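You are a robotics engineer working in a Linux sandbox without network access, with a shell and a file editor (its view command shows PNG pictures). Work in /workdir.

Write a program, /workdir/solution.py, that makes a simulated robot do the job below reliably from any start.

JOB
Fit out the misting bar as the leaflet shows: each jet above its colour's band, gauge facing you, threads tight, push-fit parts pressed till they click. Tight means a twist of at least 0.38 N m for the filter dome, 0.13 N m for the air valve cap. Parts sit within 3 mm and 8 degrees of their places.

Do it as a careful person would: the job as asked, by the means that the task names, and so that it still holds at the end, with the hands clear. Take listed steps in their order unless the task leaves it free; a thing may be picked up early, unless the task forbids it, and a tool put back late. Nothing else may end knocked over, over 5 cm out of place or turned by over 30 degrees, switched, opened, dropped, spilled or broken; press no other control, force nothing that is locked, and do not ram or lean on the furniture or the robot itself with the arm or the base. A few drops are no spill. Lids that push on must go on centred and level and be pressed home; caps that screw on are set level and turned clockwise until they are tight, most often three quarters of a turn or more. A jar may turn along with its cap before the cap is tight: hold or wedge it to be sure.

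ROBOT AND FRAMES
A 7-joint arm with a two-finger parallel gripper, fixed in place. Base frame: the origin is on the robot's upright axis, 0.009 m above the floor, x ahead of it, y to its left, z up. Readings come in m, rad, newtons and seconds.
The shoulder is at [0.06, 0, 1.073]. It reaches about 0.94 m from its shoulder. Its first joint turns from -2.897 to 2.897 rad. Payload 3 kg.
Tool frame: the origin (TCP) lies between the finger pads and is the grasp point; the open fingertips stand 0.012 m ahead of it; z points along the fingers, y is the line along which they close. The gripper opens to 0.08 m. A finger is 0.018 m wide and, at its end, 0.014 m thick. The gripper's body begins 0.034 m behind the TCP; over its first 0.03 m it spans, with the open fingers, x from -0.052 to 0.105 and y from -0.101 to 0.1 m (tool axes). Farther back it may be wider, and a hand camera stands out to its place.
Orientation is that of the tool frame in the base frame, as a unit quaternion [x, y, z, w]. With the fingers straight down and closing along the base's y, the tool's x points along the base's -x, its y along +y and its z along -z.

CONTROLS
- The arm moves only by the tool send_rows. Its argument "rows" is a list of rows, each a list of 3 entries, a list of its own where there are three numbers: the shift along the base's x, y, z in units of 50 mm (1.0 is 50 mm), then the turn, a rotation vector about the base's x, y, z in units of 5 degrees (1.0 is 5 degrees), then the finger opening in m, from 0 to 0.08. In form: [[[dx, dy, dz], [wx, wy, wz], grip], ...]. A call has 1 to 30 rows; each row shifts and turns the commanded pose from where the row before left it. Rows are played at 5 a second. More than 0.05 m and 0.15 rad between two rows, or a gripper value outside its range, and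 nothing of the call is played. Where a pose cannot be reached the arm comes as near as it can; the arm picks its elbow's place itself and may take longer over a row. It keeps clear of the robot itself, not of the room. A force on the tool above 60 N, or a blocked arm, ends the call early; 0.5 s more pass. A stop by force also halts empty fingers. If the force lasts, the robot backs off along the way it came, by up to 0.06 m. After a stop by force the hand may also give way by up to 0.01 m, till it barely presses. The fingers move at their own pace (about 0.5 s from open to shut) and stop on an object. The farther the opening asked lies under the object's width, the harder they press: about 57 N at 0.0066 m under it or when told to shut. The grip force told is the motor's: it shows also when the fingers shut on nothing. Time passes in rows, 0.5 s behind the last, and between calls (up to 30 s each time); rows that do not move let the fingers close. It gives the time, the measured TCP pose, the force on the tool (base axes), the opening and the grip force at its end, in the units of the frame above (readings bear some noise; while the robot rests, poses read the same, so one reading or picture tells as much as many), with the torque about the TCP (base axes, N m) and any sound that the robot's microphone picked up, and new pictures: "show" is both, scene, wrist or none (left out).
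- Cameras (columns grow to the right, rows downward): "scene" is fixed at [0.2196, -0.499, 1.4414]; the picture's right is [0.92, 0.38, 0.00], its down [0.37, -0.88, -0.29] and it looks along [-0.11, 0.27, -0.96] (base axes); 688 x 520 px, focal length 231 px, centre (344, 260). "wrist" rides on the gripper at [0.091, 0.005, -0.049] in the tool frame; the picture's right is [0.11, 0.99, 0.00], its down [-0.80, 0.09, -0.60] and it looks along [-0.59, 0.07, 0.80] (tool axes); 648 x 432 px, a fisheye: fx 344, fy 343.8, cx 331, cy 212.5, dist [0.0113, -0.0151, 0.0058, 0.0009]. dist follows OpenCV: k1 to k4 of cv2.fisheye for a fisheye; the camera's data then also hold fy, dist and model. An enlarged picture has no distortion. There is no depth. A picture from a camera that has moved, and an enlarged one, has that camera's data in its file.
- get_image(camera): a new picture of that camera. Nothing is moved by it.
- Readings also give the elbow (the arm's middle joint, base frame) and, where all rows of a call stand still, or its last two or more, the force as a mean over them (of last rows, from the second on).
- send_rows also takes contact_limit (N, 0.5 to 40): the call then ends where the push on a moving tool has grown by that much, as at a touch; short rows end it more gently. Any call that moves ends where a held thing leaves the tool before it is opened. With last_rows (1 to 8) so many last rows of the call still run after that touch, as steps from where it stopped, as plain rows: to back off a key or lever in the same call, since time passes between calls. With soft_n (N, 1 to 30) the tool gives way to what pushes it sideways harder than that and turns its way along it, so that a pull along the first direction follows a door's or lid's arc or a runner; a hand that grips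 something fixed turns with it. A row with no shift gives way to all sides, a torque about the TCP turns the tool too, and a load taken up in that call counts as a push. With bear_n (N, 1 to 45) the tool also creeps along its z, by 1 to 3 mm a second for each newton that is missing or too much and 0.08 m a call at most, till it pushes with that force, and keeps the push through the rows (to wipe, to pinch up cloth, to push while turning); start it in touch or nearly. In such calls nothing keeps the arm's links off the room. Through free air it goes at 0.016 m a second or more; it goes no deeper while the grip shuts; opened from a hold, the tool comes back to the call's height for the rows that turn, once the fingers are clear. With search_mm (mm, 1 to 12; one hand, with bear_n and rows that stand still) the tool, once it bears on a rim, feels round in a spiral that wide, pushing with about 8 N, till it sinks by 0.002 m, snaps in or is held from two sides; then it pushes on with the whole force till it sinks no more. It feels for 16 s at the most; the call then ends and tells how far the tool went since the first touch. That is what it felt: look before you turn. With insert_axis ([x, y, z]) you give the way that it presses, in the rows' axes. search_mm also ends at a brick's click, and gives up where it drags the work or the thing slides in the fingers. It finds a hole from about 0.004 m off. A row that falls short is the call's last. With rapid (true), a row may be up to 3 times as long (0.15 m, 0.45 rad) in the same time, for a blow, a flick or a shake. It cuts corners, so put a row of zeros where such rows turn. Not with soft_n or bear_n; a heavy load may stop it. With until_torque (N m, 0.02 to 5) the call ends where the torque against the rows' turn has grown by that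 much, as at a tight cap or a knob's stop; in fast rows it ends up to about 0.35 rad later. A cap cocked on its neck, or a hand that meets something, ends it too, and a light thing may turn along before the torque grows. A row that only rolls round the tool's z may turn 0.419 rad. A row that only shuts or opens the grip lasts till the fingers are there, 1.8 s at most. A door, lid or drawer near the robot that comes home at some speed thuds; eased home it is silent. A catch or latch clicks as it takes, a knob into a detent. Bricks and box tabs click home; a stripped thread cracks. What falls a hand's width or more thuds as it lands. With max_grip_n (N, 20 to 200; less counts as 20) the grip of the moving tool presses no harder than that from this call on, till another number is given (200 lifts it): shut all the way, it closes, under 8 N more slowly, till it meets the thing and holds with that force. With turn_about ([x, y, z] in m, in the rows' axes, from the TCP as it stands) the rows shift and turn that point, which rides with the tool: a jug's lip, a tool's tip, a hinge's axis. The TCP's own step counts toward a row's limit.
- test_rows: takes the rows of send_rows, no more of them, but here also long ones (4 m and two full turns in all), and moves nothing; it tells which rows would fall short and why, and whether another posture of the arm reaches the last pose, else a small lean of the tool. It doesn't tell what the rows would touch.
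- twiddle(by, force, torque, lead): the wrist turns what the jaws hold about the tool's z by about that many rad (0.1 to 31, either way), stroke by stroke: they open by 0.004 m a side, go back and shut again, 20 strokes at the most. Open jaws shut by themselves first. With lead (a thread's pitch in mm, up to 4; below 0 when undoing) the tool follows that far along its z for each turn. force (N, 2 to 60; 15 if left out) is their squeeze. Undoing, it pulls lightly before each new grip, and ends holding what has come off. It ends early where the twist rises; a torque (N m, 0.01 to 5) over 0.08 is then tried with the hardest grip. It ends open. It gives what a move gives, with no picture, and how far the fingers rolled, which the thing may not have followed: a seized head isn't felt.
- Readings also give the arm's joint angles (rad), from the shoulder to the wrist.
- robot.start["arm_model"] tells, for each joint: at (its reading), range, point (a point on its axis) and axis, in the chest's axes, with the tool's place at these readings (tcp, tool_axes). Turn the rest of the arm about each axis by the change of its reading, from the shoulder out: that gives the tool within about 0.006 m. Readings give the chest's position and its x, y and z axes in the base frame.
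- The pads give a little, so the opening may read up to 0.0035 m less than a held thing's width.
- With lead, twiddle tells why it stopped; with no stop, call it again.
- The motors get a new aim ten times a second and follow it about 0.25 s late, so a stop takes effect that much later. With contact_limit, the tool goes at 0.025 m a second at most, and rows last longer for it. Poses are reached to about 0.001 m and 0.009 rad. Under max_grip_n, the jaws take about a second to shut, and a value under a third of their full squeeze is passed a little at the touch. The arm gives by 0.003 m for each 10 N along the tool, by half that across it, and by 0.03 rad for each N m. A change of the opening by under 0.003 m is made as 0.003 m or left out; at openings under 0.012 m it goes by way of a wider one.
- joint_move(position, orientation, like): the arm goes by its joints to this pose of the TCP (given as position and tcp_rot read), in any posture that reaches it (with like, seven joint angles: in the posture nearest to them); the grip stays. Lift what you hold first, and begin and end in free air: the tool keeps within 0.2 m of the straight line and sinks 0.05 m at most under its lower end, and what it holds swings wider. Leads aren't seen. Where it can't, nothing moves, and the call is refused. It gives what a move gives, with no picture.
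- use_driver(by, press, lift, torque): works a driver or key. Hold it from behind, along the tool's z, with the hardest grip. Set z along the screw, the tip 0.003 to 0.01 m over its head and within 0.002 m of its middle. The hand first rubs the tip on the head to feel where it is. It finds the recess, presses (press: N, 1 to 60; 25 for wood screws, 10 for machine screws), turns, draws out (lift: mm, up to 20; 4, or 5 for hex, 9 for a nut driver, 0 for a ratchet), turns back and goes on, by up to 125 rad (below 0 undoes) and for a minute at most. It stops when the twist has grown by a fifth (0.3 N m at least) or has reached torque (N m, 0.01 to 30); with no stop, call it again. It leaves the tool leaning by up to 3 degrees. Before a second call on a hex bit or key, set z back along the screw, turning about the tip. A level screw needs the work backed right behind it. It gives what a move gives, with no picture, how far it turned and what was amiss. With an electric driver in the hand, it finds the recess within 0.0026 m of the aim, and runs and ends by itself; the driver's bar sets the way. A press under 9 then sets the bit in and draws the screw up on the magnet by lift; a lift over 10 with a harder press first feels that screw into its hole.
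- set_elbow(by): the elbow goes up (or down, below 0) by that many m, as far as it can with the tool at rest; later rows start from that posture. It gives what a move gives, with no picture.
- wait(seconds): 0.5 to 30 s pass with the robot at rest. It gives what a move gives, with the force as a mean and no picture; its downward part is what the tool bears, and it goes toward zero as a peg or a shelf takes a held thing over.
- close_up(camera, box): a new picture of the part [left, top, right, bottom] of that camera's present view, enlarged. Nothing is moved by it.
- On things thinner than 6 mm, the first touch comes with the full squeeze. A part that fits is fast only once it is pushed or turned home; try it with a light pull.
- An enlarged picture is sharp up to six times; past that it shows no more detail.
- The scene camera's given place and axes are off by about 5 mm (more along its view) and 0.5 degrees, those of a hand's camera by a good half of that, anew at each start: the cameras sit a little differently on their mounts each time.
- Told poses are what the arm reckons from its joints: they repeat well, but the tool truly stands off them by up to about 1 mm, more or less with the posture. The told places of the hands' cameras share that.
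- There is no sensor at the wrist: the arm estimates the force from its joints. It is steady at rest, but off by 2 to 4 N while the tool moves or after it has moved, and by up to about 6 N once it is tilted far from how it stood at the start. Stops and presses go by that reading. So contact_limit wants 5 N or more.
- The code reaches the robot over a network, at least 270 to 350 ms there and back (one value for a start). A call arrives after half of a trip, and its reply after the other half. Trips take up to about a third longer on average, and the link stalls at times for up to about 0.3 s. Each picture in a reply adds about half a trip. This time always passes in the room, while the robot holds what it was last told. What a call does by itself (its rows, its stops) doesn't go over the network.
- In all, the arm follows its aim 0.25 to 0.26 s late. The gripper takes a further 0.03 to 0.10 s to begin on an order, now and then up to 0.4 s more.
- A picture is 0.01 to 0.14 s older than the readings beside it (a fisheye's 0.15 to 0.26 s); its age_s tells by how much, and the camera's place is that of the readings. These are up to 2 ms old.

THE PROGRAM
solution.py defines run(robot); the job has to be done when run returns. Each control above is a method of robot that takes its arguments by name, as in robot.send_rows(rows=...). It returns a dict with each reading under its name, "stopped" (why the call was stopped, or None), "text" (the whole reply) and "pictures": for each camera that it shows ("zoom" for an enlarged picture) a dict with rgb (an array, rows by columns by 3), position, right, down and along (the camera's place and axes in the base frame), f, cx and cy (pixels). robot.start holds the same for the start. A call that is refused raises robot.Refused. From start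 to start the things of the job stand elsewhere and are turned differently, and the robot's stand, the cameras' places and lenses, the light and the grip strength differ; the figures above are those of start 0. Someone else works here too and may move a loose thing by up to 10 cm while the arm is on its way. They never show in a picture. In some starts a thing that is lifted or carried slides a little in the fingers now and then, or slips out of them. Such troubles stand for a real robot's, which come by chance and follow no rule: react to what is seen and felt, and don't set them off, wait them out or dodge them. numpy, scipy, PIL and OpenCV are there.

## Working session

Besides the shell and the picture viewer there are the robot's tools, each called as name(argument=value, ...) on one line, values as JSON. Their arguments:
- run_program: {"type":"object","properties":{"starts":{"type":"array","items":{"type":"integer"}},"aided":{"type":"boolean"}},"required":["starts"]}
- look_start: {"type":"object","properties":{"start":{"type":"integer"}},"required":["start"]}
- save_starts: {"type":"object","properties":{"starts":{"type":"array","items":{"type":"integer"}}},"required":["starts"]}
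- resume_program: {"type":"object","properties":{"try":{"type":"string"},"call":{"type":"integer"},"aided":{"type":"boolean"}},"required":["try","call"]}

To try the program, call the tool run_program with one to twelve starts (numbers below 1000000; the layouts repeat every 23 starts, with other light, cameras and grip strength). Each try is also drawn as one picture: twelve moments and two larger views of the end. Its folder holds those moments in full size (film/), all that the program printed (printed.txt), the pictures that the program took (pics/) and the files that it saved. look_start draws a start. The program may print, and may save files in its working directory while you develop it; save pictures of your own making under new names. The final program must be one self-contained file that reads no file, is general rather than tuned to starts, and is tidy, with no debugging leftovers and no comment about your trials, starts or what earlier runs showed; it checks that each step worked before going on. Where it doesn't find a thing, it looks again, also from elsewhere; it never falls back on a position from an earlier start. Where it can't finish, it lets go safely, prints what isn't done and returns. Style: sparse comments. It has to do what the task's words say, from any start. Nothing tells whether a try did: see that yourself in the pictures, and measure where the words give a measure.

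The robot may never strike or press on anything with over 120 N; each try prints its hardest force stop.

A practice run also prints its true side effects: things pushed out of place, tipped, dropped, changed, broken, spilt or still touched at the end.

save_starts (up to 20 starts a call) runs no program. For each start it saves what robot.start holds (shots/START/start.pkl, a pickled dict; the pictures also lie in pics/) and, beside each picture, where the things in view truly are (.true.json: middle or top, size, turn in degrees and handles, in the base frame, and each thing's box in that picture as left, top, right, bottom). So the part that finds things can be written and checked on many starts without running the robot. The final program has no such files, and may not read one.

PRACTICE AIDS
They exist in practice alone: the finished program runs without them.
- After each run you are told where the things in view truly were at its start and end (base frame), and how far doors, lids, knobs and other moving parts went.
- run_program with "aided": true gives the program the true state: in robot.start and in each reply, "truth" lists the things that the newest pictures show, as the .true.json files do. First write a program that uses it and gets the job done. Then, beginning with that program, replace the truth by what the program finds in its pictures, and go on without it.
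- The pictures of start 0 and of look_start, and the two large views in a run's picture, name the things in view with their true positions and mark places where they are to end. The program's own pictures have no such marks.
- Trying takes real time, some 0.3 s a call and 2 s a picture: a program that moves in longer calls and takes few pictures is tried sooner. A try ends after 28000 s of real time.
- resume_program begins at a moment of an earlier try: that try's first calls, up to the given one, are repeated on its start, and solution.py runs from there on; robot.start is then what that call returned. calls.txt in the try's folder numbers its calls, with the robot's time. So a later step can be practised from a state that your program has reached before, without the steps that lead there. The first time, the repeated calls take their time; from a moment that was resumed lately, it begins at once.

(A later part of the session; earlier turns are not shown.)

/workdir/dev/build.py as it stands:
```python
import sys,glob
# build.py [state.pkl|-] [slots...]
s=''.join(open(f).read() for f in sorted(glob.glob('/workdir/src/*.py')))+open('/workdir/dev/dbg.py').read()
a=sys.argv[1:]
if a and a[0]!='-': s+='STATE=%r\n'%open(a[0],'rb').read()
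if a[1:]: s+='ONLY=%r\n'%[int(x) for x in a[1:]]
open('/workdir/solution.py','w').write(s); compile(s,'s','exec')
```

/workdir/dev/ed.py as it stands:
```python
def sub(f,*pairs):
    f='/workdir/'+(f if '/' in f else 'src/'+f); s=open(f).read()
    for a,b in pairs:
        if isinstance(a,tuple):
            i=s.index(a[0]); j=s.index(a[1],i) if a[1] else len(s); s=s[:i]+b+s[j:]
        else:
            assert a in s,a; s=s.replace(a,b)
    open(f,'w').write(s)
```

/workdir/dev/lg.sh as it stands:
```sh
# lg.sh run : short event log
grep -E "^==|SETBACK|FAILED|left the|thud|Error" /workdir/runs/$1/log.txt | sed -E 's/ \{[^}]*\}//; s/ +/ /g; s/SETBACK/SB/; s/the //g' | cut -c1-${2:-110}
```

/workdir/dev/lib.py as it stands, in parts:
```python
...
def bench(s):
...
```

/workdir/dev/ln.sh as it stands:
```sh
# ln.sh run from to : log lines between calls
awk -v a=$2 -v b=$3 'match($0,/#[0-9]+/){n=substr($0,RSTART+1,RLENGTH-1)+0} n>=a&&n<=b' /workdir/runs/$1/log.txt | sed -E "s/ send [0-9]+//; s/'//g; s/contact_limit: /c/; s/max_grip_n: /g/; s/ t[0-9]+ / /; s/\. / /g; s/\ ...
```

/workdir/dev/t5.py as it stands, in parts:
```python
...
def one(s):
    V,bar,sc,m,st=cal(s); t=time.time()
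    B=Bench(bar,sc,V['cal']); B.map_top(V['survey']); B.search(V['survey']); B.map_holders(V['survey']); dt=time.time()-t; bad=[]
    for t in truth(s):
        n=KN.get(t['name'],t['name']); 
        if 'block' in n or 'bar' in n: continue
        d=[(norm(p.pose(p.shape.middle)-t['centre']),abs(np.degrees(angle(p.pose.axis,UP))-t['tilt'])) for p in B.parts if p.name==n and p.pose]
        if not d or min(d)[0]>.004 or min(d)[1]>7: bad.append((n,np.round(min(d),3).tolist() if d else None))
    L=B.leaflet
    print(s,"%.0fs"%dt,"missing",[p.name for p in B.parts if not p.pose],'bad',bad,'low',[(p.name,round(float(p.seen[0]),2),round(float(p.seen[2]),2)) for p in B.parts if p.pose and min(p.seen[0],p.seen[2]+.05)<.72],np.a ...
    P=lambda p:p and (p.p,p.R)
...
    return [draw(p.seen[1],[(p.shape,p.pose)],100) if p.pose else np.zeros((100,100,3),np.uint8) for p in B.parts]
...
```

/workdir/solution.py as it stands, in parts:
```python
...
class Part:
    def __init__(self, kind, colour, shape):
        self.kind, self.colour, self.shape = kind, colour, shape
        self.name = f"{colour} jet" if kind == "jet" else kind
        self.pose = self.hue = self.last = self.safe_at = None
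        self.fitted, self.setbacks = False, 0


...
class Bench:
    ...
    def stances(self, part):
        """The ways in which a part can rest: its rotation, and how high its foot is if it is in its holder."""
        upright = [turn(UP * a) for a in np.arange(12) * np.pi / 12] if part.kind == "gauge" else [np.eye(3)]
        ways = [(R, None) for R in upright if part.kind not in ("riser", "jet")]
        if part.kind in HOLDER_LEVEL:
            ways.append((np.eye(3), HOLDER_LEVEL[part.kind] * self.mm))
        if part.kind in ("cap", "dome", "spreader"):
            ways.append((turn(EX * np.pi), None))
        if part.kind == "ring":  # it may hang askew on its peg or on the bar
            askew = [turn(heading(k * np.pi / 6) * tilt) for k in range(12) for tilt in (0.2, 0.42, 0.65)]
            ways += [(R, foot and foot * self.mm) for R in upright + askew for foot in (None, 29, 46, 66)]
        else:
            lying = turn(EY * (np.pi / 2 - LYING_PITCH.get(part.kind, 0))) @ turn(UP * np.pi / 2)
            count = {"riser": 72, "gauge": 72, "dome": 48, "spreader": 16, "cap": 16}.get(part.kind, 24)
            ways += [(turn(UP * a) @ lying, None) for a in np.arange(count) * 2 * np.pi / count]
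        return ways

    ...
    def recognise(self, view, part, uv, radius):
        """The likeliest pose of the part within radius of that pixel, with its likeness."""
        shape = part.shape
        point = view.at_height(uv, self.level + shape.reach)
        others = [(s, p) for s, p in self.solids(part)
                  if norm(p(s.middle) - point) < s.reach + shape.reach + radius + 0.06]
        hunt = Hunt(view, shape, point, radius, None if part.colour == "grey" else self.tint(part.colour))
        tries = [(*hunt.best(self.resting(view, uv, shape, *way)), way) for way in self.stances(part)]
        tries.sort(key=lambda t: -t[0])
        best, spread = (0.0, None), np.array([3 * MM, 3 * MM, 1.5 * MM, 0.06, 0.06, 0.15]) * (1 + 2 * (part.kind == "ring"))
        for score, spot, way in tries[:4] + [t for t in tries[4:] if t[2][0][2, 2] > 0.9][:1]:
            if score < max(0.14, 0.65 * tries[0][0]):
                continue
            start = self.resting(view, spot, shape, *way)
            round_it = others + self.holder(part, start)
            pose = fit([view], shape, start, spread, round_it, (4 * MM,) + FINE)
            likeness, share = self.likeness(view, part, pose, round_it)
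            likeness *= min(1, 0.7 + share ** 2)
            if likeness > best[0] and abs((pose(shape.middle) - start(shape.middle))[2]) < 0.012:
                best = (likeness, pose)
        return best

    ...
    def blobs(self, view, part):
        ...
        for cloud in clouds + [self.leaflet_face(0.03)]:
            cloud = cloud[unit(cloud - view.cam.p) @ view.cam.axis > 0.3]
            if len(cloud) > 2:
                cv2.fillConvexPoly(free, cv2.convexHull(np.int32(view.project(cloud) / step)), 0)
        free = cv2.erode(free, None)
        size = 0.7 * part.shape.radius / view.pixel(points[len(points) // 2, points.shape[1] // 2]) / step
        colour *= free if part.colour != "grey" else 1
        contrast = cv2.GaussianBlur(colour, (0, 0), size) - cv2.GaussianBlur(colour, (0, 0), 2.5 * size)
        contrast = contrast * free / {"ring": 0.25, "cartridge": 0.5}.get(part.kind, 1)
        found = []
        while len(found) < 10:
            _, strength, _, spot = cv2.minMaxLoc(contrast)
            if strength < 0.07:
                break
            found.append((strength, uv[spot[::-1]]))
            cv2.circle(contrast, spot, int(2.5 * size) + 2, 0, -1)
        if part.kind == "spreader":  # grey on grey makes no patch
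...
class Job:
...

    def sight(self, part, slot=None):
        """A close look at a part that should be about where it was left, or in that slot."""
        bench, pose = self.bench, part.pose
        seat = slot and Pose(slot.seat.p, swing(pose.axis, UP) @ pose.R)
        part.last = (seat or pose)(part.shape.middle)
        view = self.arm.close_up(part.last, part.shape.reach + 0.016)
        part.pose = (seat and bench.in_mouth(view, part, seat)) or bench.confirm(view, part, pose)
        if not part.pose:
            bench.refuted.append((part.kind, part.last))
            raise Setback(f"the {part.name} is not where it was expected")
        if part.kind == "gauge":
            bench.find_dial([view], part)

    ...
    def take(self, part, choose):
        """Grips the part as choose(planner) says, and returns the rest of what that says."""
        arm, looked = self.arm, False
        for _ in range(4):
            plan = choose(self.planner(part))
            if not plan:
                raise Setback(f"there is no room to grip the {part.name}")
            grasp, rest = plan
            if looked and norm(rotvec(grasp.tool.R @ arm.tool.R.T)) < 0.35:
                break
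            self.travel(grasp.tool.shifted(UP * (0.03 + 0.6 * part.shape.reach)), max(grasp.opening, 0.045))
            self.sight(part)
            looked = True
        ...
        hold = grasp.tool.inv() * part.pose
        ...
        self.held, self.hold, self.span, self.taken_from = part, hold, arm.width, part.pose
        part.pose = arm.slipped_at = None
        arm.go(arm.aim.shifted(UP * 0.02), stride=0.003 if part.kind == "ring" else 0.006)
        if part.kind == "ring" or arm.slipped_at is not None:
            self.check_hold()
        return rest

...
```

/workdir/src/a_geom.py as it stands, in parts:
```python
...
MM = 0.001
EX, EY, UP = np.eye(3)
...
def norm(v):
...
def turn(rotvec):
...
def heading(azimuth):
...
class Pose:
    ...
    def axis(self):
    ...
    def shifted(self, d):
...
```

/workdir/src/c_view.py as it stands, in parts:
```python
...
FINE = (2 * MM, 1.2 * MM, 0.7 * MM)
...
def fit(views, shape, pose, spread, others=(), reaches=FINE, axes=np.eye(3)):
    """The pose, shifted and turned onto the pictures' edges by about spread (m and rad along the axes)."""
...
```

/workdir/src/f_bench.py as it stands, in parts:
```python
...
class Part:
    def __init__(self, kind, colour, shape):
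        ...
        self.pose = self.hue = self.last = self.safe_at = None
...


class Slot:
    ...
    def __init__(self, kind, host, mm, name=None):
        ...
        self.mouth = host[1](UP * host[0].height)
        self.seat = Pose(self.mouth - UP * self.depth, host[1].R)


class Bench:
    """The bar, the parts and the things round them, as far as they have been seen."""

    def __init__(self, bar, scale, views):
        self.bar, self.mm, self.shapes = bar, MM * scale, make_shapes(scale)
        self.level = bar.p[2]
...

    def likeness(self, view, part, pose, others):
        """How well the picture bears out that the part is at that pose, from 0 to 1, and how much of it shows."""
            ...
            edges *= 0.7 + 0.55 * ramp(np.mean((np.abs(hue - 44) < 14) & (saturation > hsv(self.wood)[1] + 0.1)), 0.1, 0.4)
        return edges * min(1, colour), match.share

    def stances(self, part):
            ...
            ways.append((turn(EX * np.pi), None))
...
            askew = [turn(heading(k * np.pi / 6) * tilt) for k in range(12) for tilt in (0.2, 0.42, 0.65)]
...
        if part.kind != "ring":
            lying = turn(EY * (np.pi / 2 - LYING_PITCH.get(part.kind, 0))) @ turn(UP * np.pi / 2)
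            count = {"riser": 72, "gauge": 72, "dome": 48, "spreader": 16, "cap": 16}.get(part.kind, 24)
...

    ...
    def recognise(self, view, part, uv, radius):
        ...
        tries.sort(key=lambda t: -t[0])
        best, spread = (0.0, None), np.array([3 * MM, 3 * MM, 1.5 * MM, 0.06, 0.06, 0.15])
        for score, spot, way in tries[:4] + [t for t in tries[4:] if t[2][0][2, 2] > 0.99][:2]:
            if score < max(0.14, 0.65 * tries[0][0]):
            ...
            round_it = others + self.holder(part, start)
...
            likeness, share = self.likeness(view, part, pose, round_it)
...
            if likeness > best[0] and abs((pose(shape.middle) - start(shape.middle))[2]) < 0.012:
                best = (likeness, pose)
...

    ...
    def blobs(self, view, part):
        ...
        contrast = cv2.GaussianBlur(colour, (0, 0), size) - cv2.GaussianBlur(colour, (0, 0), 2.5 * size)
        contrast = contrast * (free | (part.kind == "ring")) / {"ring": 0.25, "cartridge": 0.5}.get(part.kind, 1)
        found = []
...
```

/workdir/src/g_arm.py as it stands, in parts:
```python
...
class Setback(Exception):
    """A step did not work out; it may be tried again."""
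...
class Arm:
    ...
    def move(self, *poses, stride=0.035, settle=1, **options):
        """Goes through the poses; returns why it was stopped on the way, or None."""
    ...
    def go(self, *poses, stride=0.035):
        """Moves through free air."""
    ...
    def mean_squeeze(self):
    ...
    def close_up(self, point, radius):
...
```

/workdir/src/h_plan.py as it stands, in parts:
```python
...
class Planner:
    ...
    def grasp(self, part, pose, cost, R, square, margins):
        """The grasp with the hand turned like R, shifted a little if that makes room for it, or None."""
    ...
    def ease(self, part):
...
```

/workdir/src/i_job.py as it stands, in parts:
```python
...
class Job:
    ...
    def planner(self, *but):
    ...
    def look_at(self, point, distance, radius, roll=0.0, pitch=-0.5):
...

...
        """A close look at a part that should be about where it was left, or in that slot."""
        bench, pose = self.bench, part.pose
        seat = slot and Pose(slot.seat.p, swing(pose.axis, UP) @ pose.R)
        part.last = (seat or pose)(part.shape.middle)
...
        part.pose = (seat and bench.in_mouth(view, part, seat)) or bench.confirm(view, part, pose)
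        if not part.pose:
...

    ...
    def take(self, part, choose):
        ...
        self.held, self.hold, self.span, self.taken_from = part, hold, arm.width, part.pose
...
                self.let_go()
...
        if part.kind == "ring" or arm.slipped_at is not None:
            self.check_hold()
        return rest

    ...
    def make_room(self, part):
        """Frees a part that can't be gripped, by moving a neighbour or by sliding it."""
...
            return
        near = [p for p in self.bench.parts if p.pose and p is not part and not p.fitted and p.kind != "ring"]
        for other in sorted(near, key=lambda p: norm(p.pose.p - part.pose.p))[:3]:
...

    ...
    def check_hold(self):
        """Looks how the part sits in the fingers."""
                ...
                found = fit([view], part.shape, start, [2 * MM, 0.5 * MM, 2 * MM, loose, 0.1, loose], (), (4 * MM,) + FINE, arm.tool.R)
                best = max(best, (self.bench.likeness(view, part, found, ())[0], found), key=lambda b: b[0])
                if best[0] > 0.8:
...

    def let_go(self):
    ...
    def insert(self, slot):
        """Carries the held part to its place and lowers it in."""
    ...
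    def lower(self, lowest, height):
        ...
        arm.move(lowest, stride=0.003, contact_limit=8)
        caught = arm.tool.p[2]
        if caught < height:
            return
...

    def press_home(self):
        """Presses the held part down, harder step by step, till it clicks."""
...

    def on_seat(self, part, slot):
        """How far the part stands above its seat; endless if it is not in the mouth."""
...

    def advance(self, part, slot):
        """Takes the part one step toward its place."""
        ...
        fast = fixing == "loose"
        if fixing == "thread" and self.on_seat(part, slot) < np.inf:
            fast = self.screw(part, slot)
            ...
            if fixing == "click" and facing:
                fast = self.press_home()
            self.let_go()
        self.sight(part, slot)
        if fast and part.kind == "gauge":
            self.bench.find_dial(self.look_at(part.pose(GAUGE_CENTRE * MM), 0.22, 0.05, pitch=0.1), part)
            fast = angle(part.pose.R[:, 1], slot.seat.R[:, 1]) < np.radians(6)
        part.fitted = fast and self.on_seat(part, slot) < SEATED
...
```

resume_program(try="030_start9", call=53)

```text
start 9: the program ran to its end; ended at 491 s after 262 calls; force stops 2, the hardest at 60 N; side effects: the hand isn't clear of mb seal; mb seal does not stay where it was left; picture: runs/034_start9/film.png
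truly, at the start (base frame, m): seal ring middle [0.197, 0.564, 0.765], turned 119.0 degrees; valve float middle [0.751, 0.277, 0.756], turned 105.0 degrees; mesh cartridge middle [0.302, 0.615, 0.768], turned 166.0 degrees; filter dome middle [0.253, 0.795, 0.763], turned 77.0 degrees; air valve cap middle [0.443, 0.434, 0.75], turned -41.0 degrees; small pressure gauge middle [0.147, 0.764, 0.749], turned 1.0 degrees; mist riser middle [0.49, 0.391, 0.783], turned 136.0 degrees; mist riser middle [0.529, 0.344, 0.783], turned 84.0 degrees; mist riser middle [0.568, 0.297, 0.783], turned -20.0 degrees; mist riser middle [0.607, 0.25, 0.783], turned 122.0 degrees; blue jet middle [0.664, 0.247, 0.746], turned 13.0 degrees; orange jet middle [0.327, 0.439, 0.746], turned 51.0 degrees; green jet middle [0.71, 0.137, 0.746], turned -63.0 degrees; red jet middle [0.378, 0.269, 0.746], turned -167.0 degrees; mist spreader middle [0.397, 0.458, 0.747], turned 168.0 degrees; mist spreader middle [0.33, 0.536, 0.747], turned -178.0 degrees
truly, at the end (base frame, m): seal ring middle [0.171, 0.565, 0.78], turned 66.0 degrees; mesh cartridge middle [0.302, 0.615, 0.768], turned 166.0 degrees; filter dome middle [0.253, 0.795, 0.763], turned 77.0 degrees; air valve cap middle [0.443, 0.434, 0.75], turned -41.0 degrees; small pressure gauge middle [0.147, 0.764, 0.749], turned 1.0 degrees; mist riser middle [0.49, 0.391, 0.783], turned 136.0 degrees; mist riser middle [0.529, 0.344, 0.783], turned 84.0 degrees; mist riser middle [0.568, 0.297, 0.783], turned -20.0 degrees; mist riser middle [0.607, 0.25, 0.783], turned 122.0 degrees; mist spreader middle [0.33, 0.536, 0.747], turned -178.0 degrees; mist spreader middle [0.385, 0.58, 0.747], turned 180.0 degrees; gauge block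 middle [0.218, 0.532, 0.754], turned -57.0 degrees; misting parts block middle [0.524, 0.3, 0.746], turned -50.0 degrees
D 0.05387223204608727
calls 11 0.3/1.0 up 0.3/1.0 4.7 shaken 0.3/0.8 4.6
calls 21 0.3/1.1 up 0.3/0.9 4.9 shaken 0.3/0.8 4.5
calls 27 0.6/1.1 up 0.6/1.2 4.9 shaken 0.6/1.2 4.8
calls 33 1.0/1.1 up 1.0/0.1 12.0 shaken 1.0/0.0 24.7
ent call last):
  File "solution.py", line 2012, in run
    job.pinch_lightly(D); print('calls',NP[0]-n,rd(),end=' ')
    ~~~~~~~~~~~~~~~~~^^^
  File "solution.py", line 1596, in pinch_lightly
    raise Setback("the fingers did not get the ring")
<run_path>.Setback: the fingers did not get the ring
```

```bash
cd /workdir/dev && cat > /tmp/e.py <<'E'
import sys; sys.path.insert(0,'/workdir/dev')
from ed import sub
sub('i_job.py',
("""        arm.go(arm.aim.shifted(UP * 0.02), stride=0.003 if part.kind == "ring" else 0.006)
        if part.kind == "ring" or arm.slipped_at is not None:
            self.check_hold()
""","""        for rise in (0.009, 0.021) if part.kind == "ring" else ():
            arm.go(grasp.tool.shifted(UP * rise), stride=0.003)
            if arm.mean_squeeze() < 0.4:
                arm.move(grasp.tool, stride=0.003, contact_limit=7)
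                self.let_go()
                raise Setback("the ring slides in the fingers")
        arm.go(grasp.tool.shifted(UP * 0.021), stride=0.006)
        if part.kind == "ring" or arm.slipped_at is not None:
            self.check_hold()
"""),
("""    def sight(self, part, slot=None):
        \"\"\"A close look at a part that should be about where it was left, or in that slot.\"\"\"
""","""    def sight(self, part, slot=None, view=None):
        \"\"\"A close look at a part that should be about where it was left, or in that slot.\"\"\"
"""),
("        view = self.arm.close_up(part.last, part.shape.reach + 0.016)\n","        view = view or self.arm.close_up(part.last, part.shape.reach + 0.016)\n"),
("""        near = [p for p in self.bench.parts if p.pose""","""        for view in self.look_at(part.pose(part.shape.middle), 0.24, part.shape.reach + 0.016, 0.3 * (part.setbacks % 3 - 1), -0.1):
            self.sight(part, view=view)
        if self.planner(part).ease(part) < np.inf:
            return
        near = [p for p in self.bench.parts if p.pose"""))
sub('f_bench.py',
("""        if part.kind == "ring":  # it may hang askew on its peg or on the bar
            askew = [turn(heading(k * np.pi / 6) * tilt) for k in range(12) for tilt in (0.2, 0.42, 0.65)]
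            ways += [(R, foot and foot * self.mm) for R in upright + askew for foot in (None, 29, 46, 66)]
        else:
""","""        if part.kind == "ring" and part.handled:  # it may hang askew on its peg or on the bar
            askew = [turn(heading(k * np.pi / 6) * tilt) for k in range(12) for tilt in (0.2, 0.42, 0.65)]
            ways += [(R, foot and foot * self.mm) for R in askew for foot in (None, 29, 46, 66)]
        if part.kind != "ring":
"""),
("np.array([3 * MM, 3 * MM, 1.5 * MM, 0.06, 0.06, 0.15]) * (1 + 2 * (part.kind == \"ring\"))","np.array([3 * MM, 3 * MM, 1.5 * MM, 0.06, 0.06, 0.15])"),
("""            pose = fit([view], shape, start, spread, round_it, (4 * MM,) + FINE)
            likeness, share = self.likeness(view, part, pose, round_it)
            likeness *= min(1, 0.7 + share ** 2)
""","""            askew = part.kind == "ring" and start.axis[2] < 0.99
            pose = fit([view], shape, start, spread * (1 + 2 * askew), round_it, (4 * MM,) + FINE)
            likeness, share = self.likeness(view, part, pose, round_it)
            likeness *= min(1, 0.7 + share ** 2) * (1 - 0.08 * askew)
"""),
("[t for t in tries[4:] if t[2][0][2, 2] > 0.9][:1]","[t for t in tries[4:] if t[2][0][2, 2] > 0.99][:2]"),
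("self.fitted, self.setbacks = False, 0","self.fitted, self.handled, self.setbacks = False, False, 0"),
("contrast = contrast * free / {","contrast = contrast * (free | (part.kind == \"ring\")) / {"))
sub('i_job.py',("        part.pose = arm.slipped_at = None\n","        part.pose, part.handled, arm.slipped_at = None, True, None\n"))
E
python /tmp/e.py; cd ..; cat dev/t5.py | head -30; sh dev/lg.sh 030_start3 | head -5;  sh dev/ln.sh 030_start3 0 62 | grep -B4 -A3 askew | cut -c1-130; sh dev/ln.sh 030_start1 100 207 | grep -E "lowered|hold#|mouth#|seat#|SB" | cut -c1-130
```

```text
from lib import *
import warnings; warnings.simplefilter('ignore')
KN={'seal ring':'ring','valve float':'float','mesh cartridge':'cartridge','filter dome':'dome','air valve cap':'cap','small pressure gauge':'gauge','mist riser':'riser','mist spreader':'spreader'}
def one(s):
    V,bar,sc,m,st=cal(s); t=time.time()
    B=Bench(bar,sc,V['cal']); B.map_top(V['survey']); B.search(V['survey']); B.map_holders(V['survey']); dt=time.time()-t; bad=[]
    for t in truth(s):
        n=KN.get(t['name'],t['name']); 
        if 'block' in n or 'bar' in n: continue
        d=[(norm(p.pose(p.shape.middle)-t['centre']),abs(np.degrees(angle(p.pose.axis,UP))-t['tilt'])) for p in B.parts if p.name==n and p.pose]
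        if not d or min(d)[0]>.004 or min(d)[1]>7: bad.append((n,np.round(min(d),3).tolist() if d else None))
    L=B.leaflet
    print(s,"%.0fs"%dt,"missing",[p.name for p in B.parts if not p.pose],'bad',bad,'low',[(p.name,round(float(p.seen[0]),2),round(float(p.seen[2]),2)) for p in B.parts if p.pose and min(p.seen[0],p.seen[2]+.05)<.72],np.array(getattr(B,"marks",())).round(2),flush=True)
    P=lambda p:p and (p.p,p.R)
    pickle.dump(dict(parts=[P(p.pose) for p in B.parts],rack=P(B.rack),board=P(B.board),peg=P(B.sites.get('peg')),leaf=L and (P(L[0]),L[1]),wood=B.wood,front=B.front),open(f'/workdir/dev/bench/bench{s}.pkl','wb'))
    return [draw(p.seen[1],[(p.shape,p.pose)],100) if p.pose else np.zeros((100,100,3),np.uint8) for p in B.parts]
if __name__=='__main__':
    from multiprocessing import Pool
    cv2.setNumThreads(0)
    r=Pool(2).map(one,[int(a) for a in sys.argv[1:]] or range(23),1); mont(sum(r,[]),'/tmp/a.png',18,1)
SB check_hold spreader sits askew in fingers
== #46 slot 0 float [ 537.2 -119. -0.2] tilt 1.3 az -147
== #62 slot 1 ring [-226.7 -169.8 25.9] tilt 0.2 az -36
== #81 slot 2 cartridge [ 37.3 -95.1 0.7] tilt 0.1 az 52
 #37 {c9} [ 30.1 -35.1 27 ] F [-0 0 1] w36.6 g0.0 
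 #38 {g40} [ 30.4 -35.6 27.3] F [-0 1 0] w19.2 g37.5 
 #39 [ 30.5 -35.8 47.2] F [-1 1 -1] w19.2 g37.3 
 #40 [ 30.3 -151.4 40.2] F [-1 0 1] w19.2 g38.1 
SB check_hold spreader sits askew in fingers
 hold#41 spreader 0.36 d [0 0 0] rot [0 0 0] grip [-0 -0 3.01]
 #42 [ 30.5 -151.1 72.7] F [-3 2 -2] w19.2 g38.0 
 #43 [ 29.7 -150.9 40.4] F [-0 -0 0] w19.2 g37.4 
SB advance there is no room to grip ring
SB advance there is no room to grip ring
SB advance there is no room to grip ring
SB advance there is no room to grip ring
 hold#137 cartridge 0.89 d [ 0.37 0.38 -0.03] rot [-0.14 -0.59 -0 ] grip [0.37 0.38 0.89]
 mouth#138 [-0.93 0.11 -0.08] q [ 0.8 0.7 0.15 1.59 -0.13 0.85 0.1 ]
 lowered#143: calls 4 tool-lowest [0.9 0.7 6.5] allowed 1.5 lean 1
 hold#145 cartridge 0.89 d [0.17 0.18 0.11] rot [0.19 0.37 0 ] grip [0.54 0.56 1 ]
 mouth#146 [-1.02 0.16 -0.17] q [ 0.79 0.71 0.15 1.58 -0.13 0.87 0.1 ]
 lowered#154: calls 7 tool-lowest [-1.2 0.3 6.5] allowed 1.5 lean 0
 hold#156 cartridge 0.89 d [ 0.24 -0.01 0.03] rot [ 0.02 0.08 -0 ] grip [0.77 0.55 1.03]
 mouth#157 [-0.91 -0 -0.27] q [ 0.79 0.71 0.15 1.58 -0.13 0.87 0.1 ]
 lowered#179: calls 21 tool-lowest [-0.2 0.3 5.8] allowed 1.5 lean 0
SB advance cartridge does not go into its place
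 hold#192 cartridge 0.88 d [0.93 0.14 0.6 ] rot [ 0 -0.77 -0 ] grip [0.93 0.14 1.52]
 mouth#193 [-0.65 0.08 -0.08] q [ 0.78 0.7 0.17 1.59 -0.15 0.86 0.17]
 lowered#204: calls 10 tool-lowest [0.7 0.6 0.4] allowed 1.5 lean 1
 seat#207 cartridge 0.86 [-129.1 -0.3 57.1] tilt 0.6 az 118 moved [ 0 -0.3 -0.3]
```

```bash
cd /workdir && sh dev/ln.sh 030_start1 139 168 | grep "^ #" | cut -c1-60 | paste - - ; sh dev/ln.sh 030_start1 194 204 | grep "^ #" | cut -c1-60 | paste - -; grep -h lowered runs/030_start[34569]/log.txt | cut -c1-80; python dev/mont.py /tmp/a.png 2 0.6 runs/030_start3/d041* runs/030_start1/d138*
```

```text
 #139 [-129.6 1.5 123.8] F [ 2 -1 1] w27.4 g26.8 	 #140 {c8} [-130.2 1.6 119.5] F [ 3 -1 1] w27.4 g25.6 TOUCH 
 #141 [-129 1.4 116.7] F [ 1 -0 -0] w27.2 g31.8 	 #142 [-128.9 1.2 116.7] F [-0 2 -1] w27.2 g31.6 
 #143 {c10} [-128.9 1.3 116.7] F [1 0 0] w27.2 g31.0 TOUCH 	 #144 [-128.9 0.7 127 ] F [-1 1 1] w27.0 g31.3 
 #147 [-129.7 1.2 123.2] F [0 0 1] w27.0 g31.3 	 #148 {c8} [-129.8 1.1 119.7] F [-1 0 2] w27.0 g31.0 TOUCH 
 #149 [-129.8 1.4 119.7] F [-2 -2 7] w27.0 g31.1 	 #150 [-129.9 1.3 119.6] F [-1 -2 7] w27.0 g30.9 
 #151 [-130 1.1 119.4] F [ 0 -2 7] w27.0 g30.4 	 #152 [-130.8 0.8 116.9] F [-2 2 5] w27.0 g31.3 
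 #153 [-130.8 0.8 116.8] F [-1 0 3] w27.0 g31.1 	 #154 {c10} [-131 1.1 116.7] F [-1 1 3] w27.0 g31.0 TOUCH 
 #155 [-128.6 1.2 126.4] F [1 1 3] w27.0 g30.8 	 #158 [-129.2 0.3 123.9] F [2 1 2] w27.0 g30.4 
 #159 {c8} [-129.7 0.4 117.1] F [1 1 3] w27.0 g31.0 TOUCH 	 #160 [-129.7 1 117 ] F [ 1 -4 8] w27.0 g30.7 
 #161 [-129.6 1.7 116.8] F [ 3 -3 9] w27.0 g30.6 	 #162 [-129.6 1.6 116.8] F [ 3 -0 8] w27.0 g30.7 
 #163 [-129.5 1.3 116.7] F [2 1 7] w27.0 g31.1 	 #164 [-129.4 1.1 116.8] F [-1 4 7] w27.0 g30.9 
 #165 [-129.4 1.4 116.7] F [-1 0 7] w27.0 g31.0 	 #166 [-129.3 1.8 116.6] F [ 1 -3 8] w27.0 g30.8 
 #167 [-129.4 1.9 116.6] F [ 2 -3 9] w27.0 g30.6 	 #168 [-129.7 1.7 116.5] F [4 1 8] w27.0 g30.7 
 #194 [-129.8 0.7 124.4] F [0 1 4] w27.4 g26.2 	 #195 {c8} [-129.9 1.2 117.4] F [-1 2 3] w27.4 g25.6 TOUCH 
 #196 [-130 1.4 117.4] F [-1 -2 8] w27.4 g25.7 	 #197 [-130.3 2.2 117.3] F [ 1 -2 9] w27.4 g25.9 
 #198 [-130.3 2.1 117.3] F [1 3 8] w27.2 g32.2 	 #199 [-129.8 0.7 117.3] F [1 2 8] w27.2 g31.5 
 #200 [-129.8 0.2 117.2] F [-2 2 7] w27.2 g31.1 	 #201 [-129.6 0.3 117.2] F [-3 -1 8] w27.2 g31.3 
 #202 [-129.2 1.6 113.2] F [-2 -2 4] w27.0 g30.7 	 #203 [-129.3 1.5 113.2] F [-1 -1 5] w27.0 g31.0 
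 #204 {c10} [-129.1 1.6 111.2] F [-0 -0 5] w27.0 g31.0 	
 lowered#59: calls 1 tool-lowest [-0.1  0.9 -0.3] allowed 1.5 lean 0
 lowered#78: calls 1 tool-lowest [ 0.2  0.  -0.4] allowed 1.5 lean 1
 lowered#92: calls 1 tool-lowest [-0.1  0.2  0.8] allowed 1.5 lean 0
 lowered#48: calls 1 tool-lowest [0.8 0.3 0.1] allowed 1.5 lean 24
 lowered#71: calls 1 tool-lowest [0.2 0.5 0.4] allowed 1.5 lean 8
 lowered#85: calls 1 tool-lowest [-0.1  0.9  0.5] allowed 1.5 lean 0
 lowered#56: calls 1 tool-lowest [ 0.4  0.  -0.1] allowed 1.5 lean 1
 lowered#93: calls 1 tool-lowest [-0.1 -0.5 -0.2] allowed 1.5 lean 0
 lowered#107: calls 1 tool-lowest [-0.4  0.1  0.6] allowed 1.5 lean 0
 lowered#56: calls 1 tool-lowest [0.3 0.8 0.4] allowed 1.5 lean 0
 lowered#218: calls 1 tool-lowest [-0.2  0.1  0.4] allowed 1.5 lean 0
 lowered#50: calls 1 tool-lowest [0.1 0.6 0.1] allowed 1.5 lean 0
 lowered#416: calls 4 tool-lowest [0.8 0.8 0.4] allowed 1.5 lean 0
```

View /tmp/a.png

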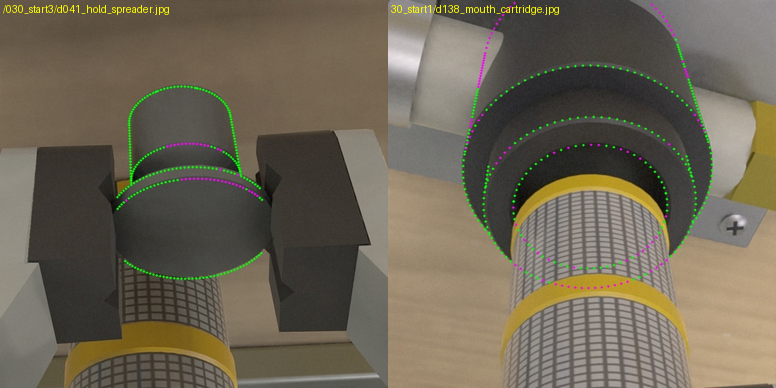

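```bash
cd /workdir/dev && cat > /tmp/e.py <<'E'
import sys; sys.path.insert(0,'/workdir/dev')
from ed import sub
sub('i_job.py',
(("        caught = arm.tool.p[2]\n","    def press_home"),'''        caught = np.inf
        while height < arm.tool.p[2] < caught - 1.2 * MM:
            caught = arm.tool.p[2]
            pressed = Pose([*lowest.p[:2], caught - 2.5 * MM], lowest.R)
            for k in range(24):
                arm.move(pressed.shifted(heading(k * np.pi / 3) * (1.7 + 0.1 * k) * MM))
                if arm.tool.p[2] < caught - 1.3 * MM:
                    lowest = lowest.shifted((arm.tool.p - lowest.p) * [1, 1, 0])
                    break
            arm.move(Pose([*lowest.p[:2], arm.tool.p[2]], lowest.R))
            arm.move(lowest, stride=0.003, contact_limit=10)

'''),
("self.bench.likeness(view, part, found, ())[0], found)","self.bench.likeness(view, part, found, (), arm.squeeze < 5)[0], found)"))
sub('f_bench.py',
("    def likeness(self, view, part, pose, others):","    def likeness(self, view, part, pose, others, by_colour=True):"),
("        return edges * min(1, colour), match.share","        return edges * (min(1, colour) if by_colour else 1), match.share"))
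E
python /tmp/e.py; cd ..; grep -h -E "^ (sight|seat)#.* spreader 0\.[0-6]" runs/023_*/log.txt runs/030*/log.txt | cut -c1-100 | head -12; grep -l -E "^ seat#.* spreader 0\.[0-6]" runs/023_*/log.txt; cd dev; python t5.py 2>&1 | grep -v "missing \[\] bad \[\] low \[\]"
```

```text
 seat#481 spreader 0.17 [299.2 380.1   8.6] tilt 86.2 az -12 moved [  93.4  380.1 -137.1]
 sight#489 spreader 0.00 [ 429.2 -305.     6. ] tilt 77.1 az 4 moved [-23.3   3.   -3.2]
 sight#511 spreader 0.00 [ 451.4 -310.2    8.9] tilt 92.3 az 89 moved [ 0.6 -2.5 -0.3]
 sight#533 spreader 0.00 [ 452.7 -310.9    9.1] tilt 92.3 az 90 moved [ 0.9 -3.1 -0.2]
 sight#555 spreader 0.00 [ 452.2 -310.4    8.9] tilt 92.2 az 88 moved [ 0.3 -2.6 -0.3]
 sight#577 spreader 0.00 [ 453.4 -310.6    8.8] tilt 92.3 az 92 moved [ 0.8 -2.7 -0.3]
 sight#599 spreader 0.00 [ 453.8 -310.6    9. ] tilt 92.3 az 89 moved [ 1.3 -2.7 -0.2]
 sight#621 spreader 0.00 [ 451.8 -310.6    8.8] tilt 92.3 az 89 moved [ 0.2 -2.9 -0.3]
 sight#643 spreader 0.00 [ 452.3 -310.1    8.9] tilt 92.4 az 89 moved [ 0.3 -2.3 -0.2]
 sight#665 spreader 0.00 [ 451.9 -310.4    8.9] tilt 92.3 az 89 moved [ 0.2 -2.7 -0.3]
 sight#687 spreader 0.00 [ 453.3 -310.8    9.1] tilt 92.3 az 89 moved [ 0.8 -3.1 -0.2]
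 sight#709 spreader 0.00 [ 452.7 -310.3    9.1] tilt 92.3 az 89 moved [ 0.3 -2.6 -0.2]
runs/023_start0/log.txt
1 6s missing [] bad [] low [('cartridge', 0.69, 1.0)] [0.98 0.01]
6 5s missing [] bad [('orange jet', [0.001, 7.105])] low [] [0.98 0.02]
12 5s missing [] bad [('orange jet', [0.002, 9.148])] low [] [0.99 0.  ]
13 12s missing [] bad [] low [('riser', 0.72, 1.0)] [0.97 0.  ]
16 6s missing [] bad [('orange jet', [0.002, 8.103])] low [] [0.97 0.01]
14 12s missing [] bad [] low [('gauge', 0.85, 0.66), ('riser', 0.67, 0.68)] [1. 0.]
20 5s missing [] bad [('cap', [0.004, 1.875]), ('gauge', [0.005, 1.338])] low [('gauge', 0.84, 0.65)] [0.96 0.02]
22 16s missing [] bad [('gauge', [0.005, 1.998])] low [('gauge', 0.65, 0.63), ('riser', 0.71, 0.71)] [0.99 0.  ]
```

```bash
cd /workdir/dev && cat > /tmp/e.py <<'E'
import sys; sys.path.insert(0,'/workdir/dev')
from ed import sub
sub('i_job.py',
("""                fast = self.press_home()
""","""                fast = self.press_home()
                if not fast:
                    self.check_hold()
                    if slot.rise(arm.tool * self.hold) == np.inf:
                        raise Setback(f"the {part.name} has missed its place")
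"""),
(("    def on_seat(self","    def advance"),""),
("self.on_seat(part, slot)","slot.rise(part.pose)"))
sub('f_bench.py',
("""host[1].R)

""","""host[1].R)

    def rise(self, pose):
        \"\"\"How far a part at that pose stands above the seat; endless if it is not in the mouth.\"\"\"
        off = pose.p - self.seat.p
        return off[2] if norm(off[:2]) < 3 * MM and off[2] < self.depth and pose.axis[2] > 0.99 else np.inf

"""))
E
python /tmp/e.py; cd ..; python dev/build.py && echo ok
```

```text
ok
```

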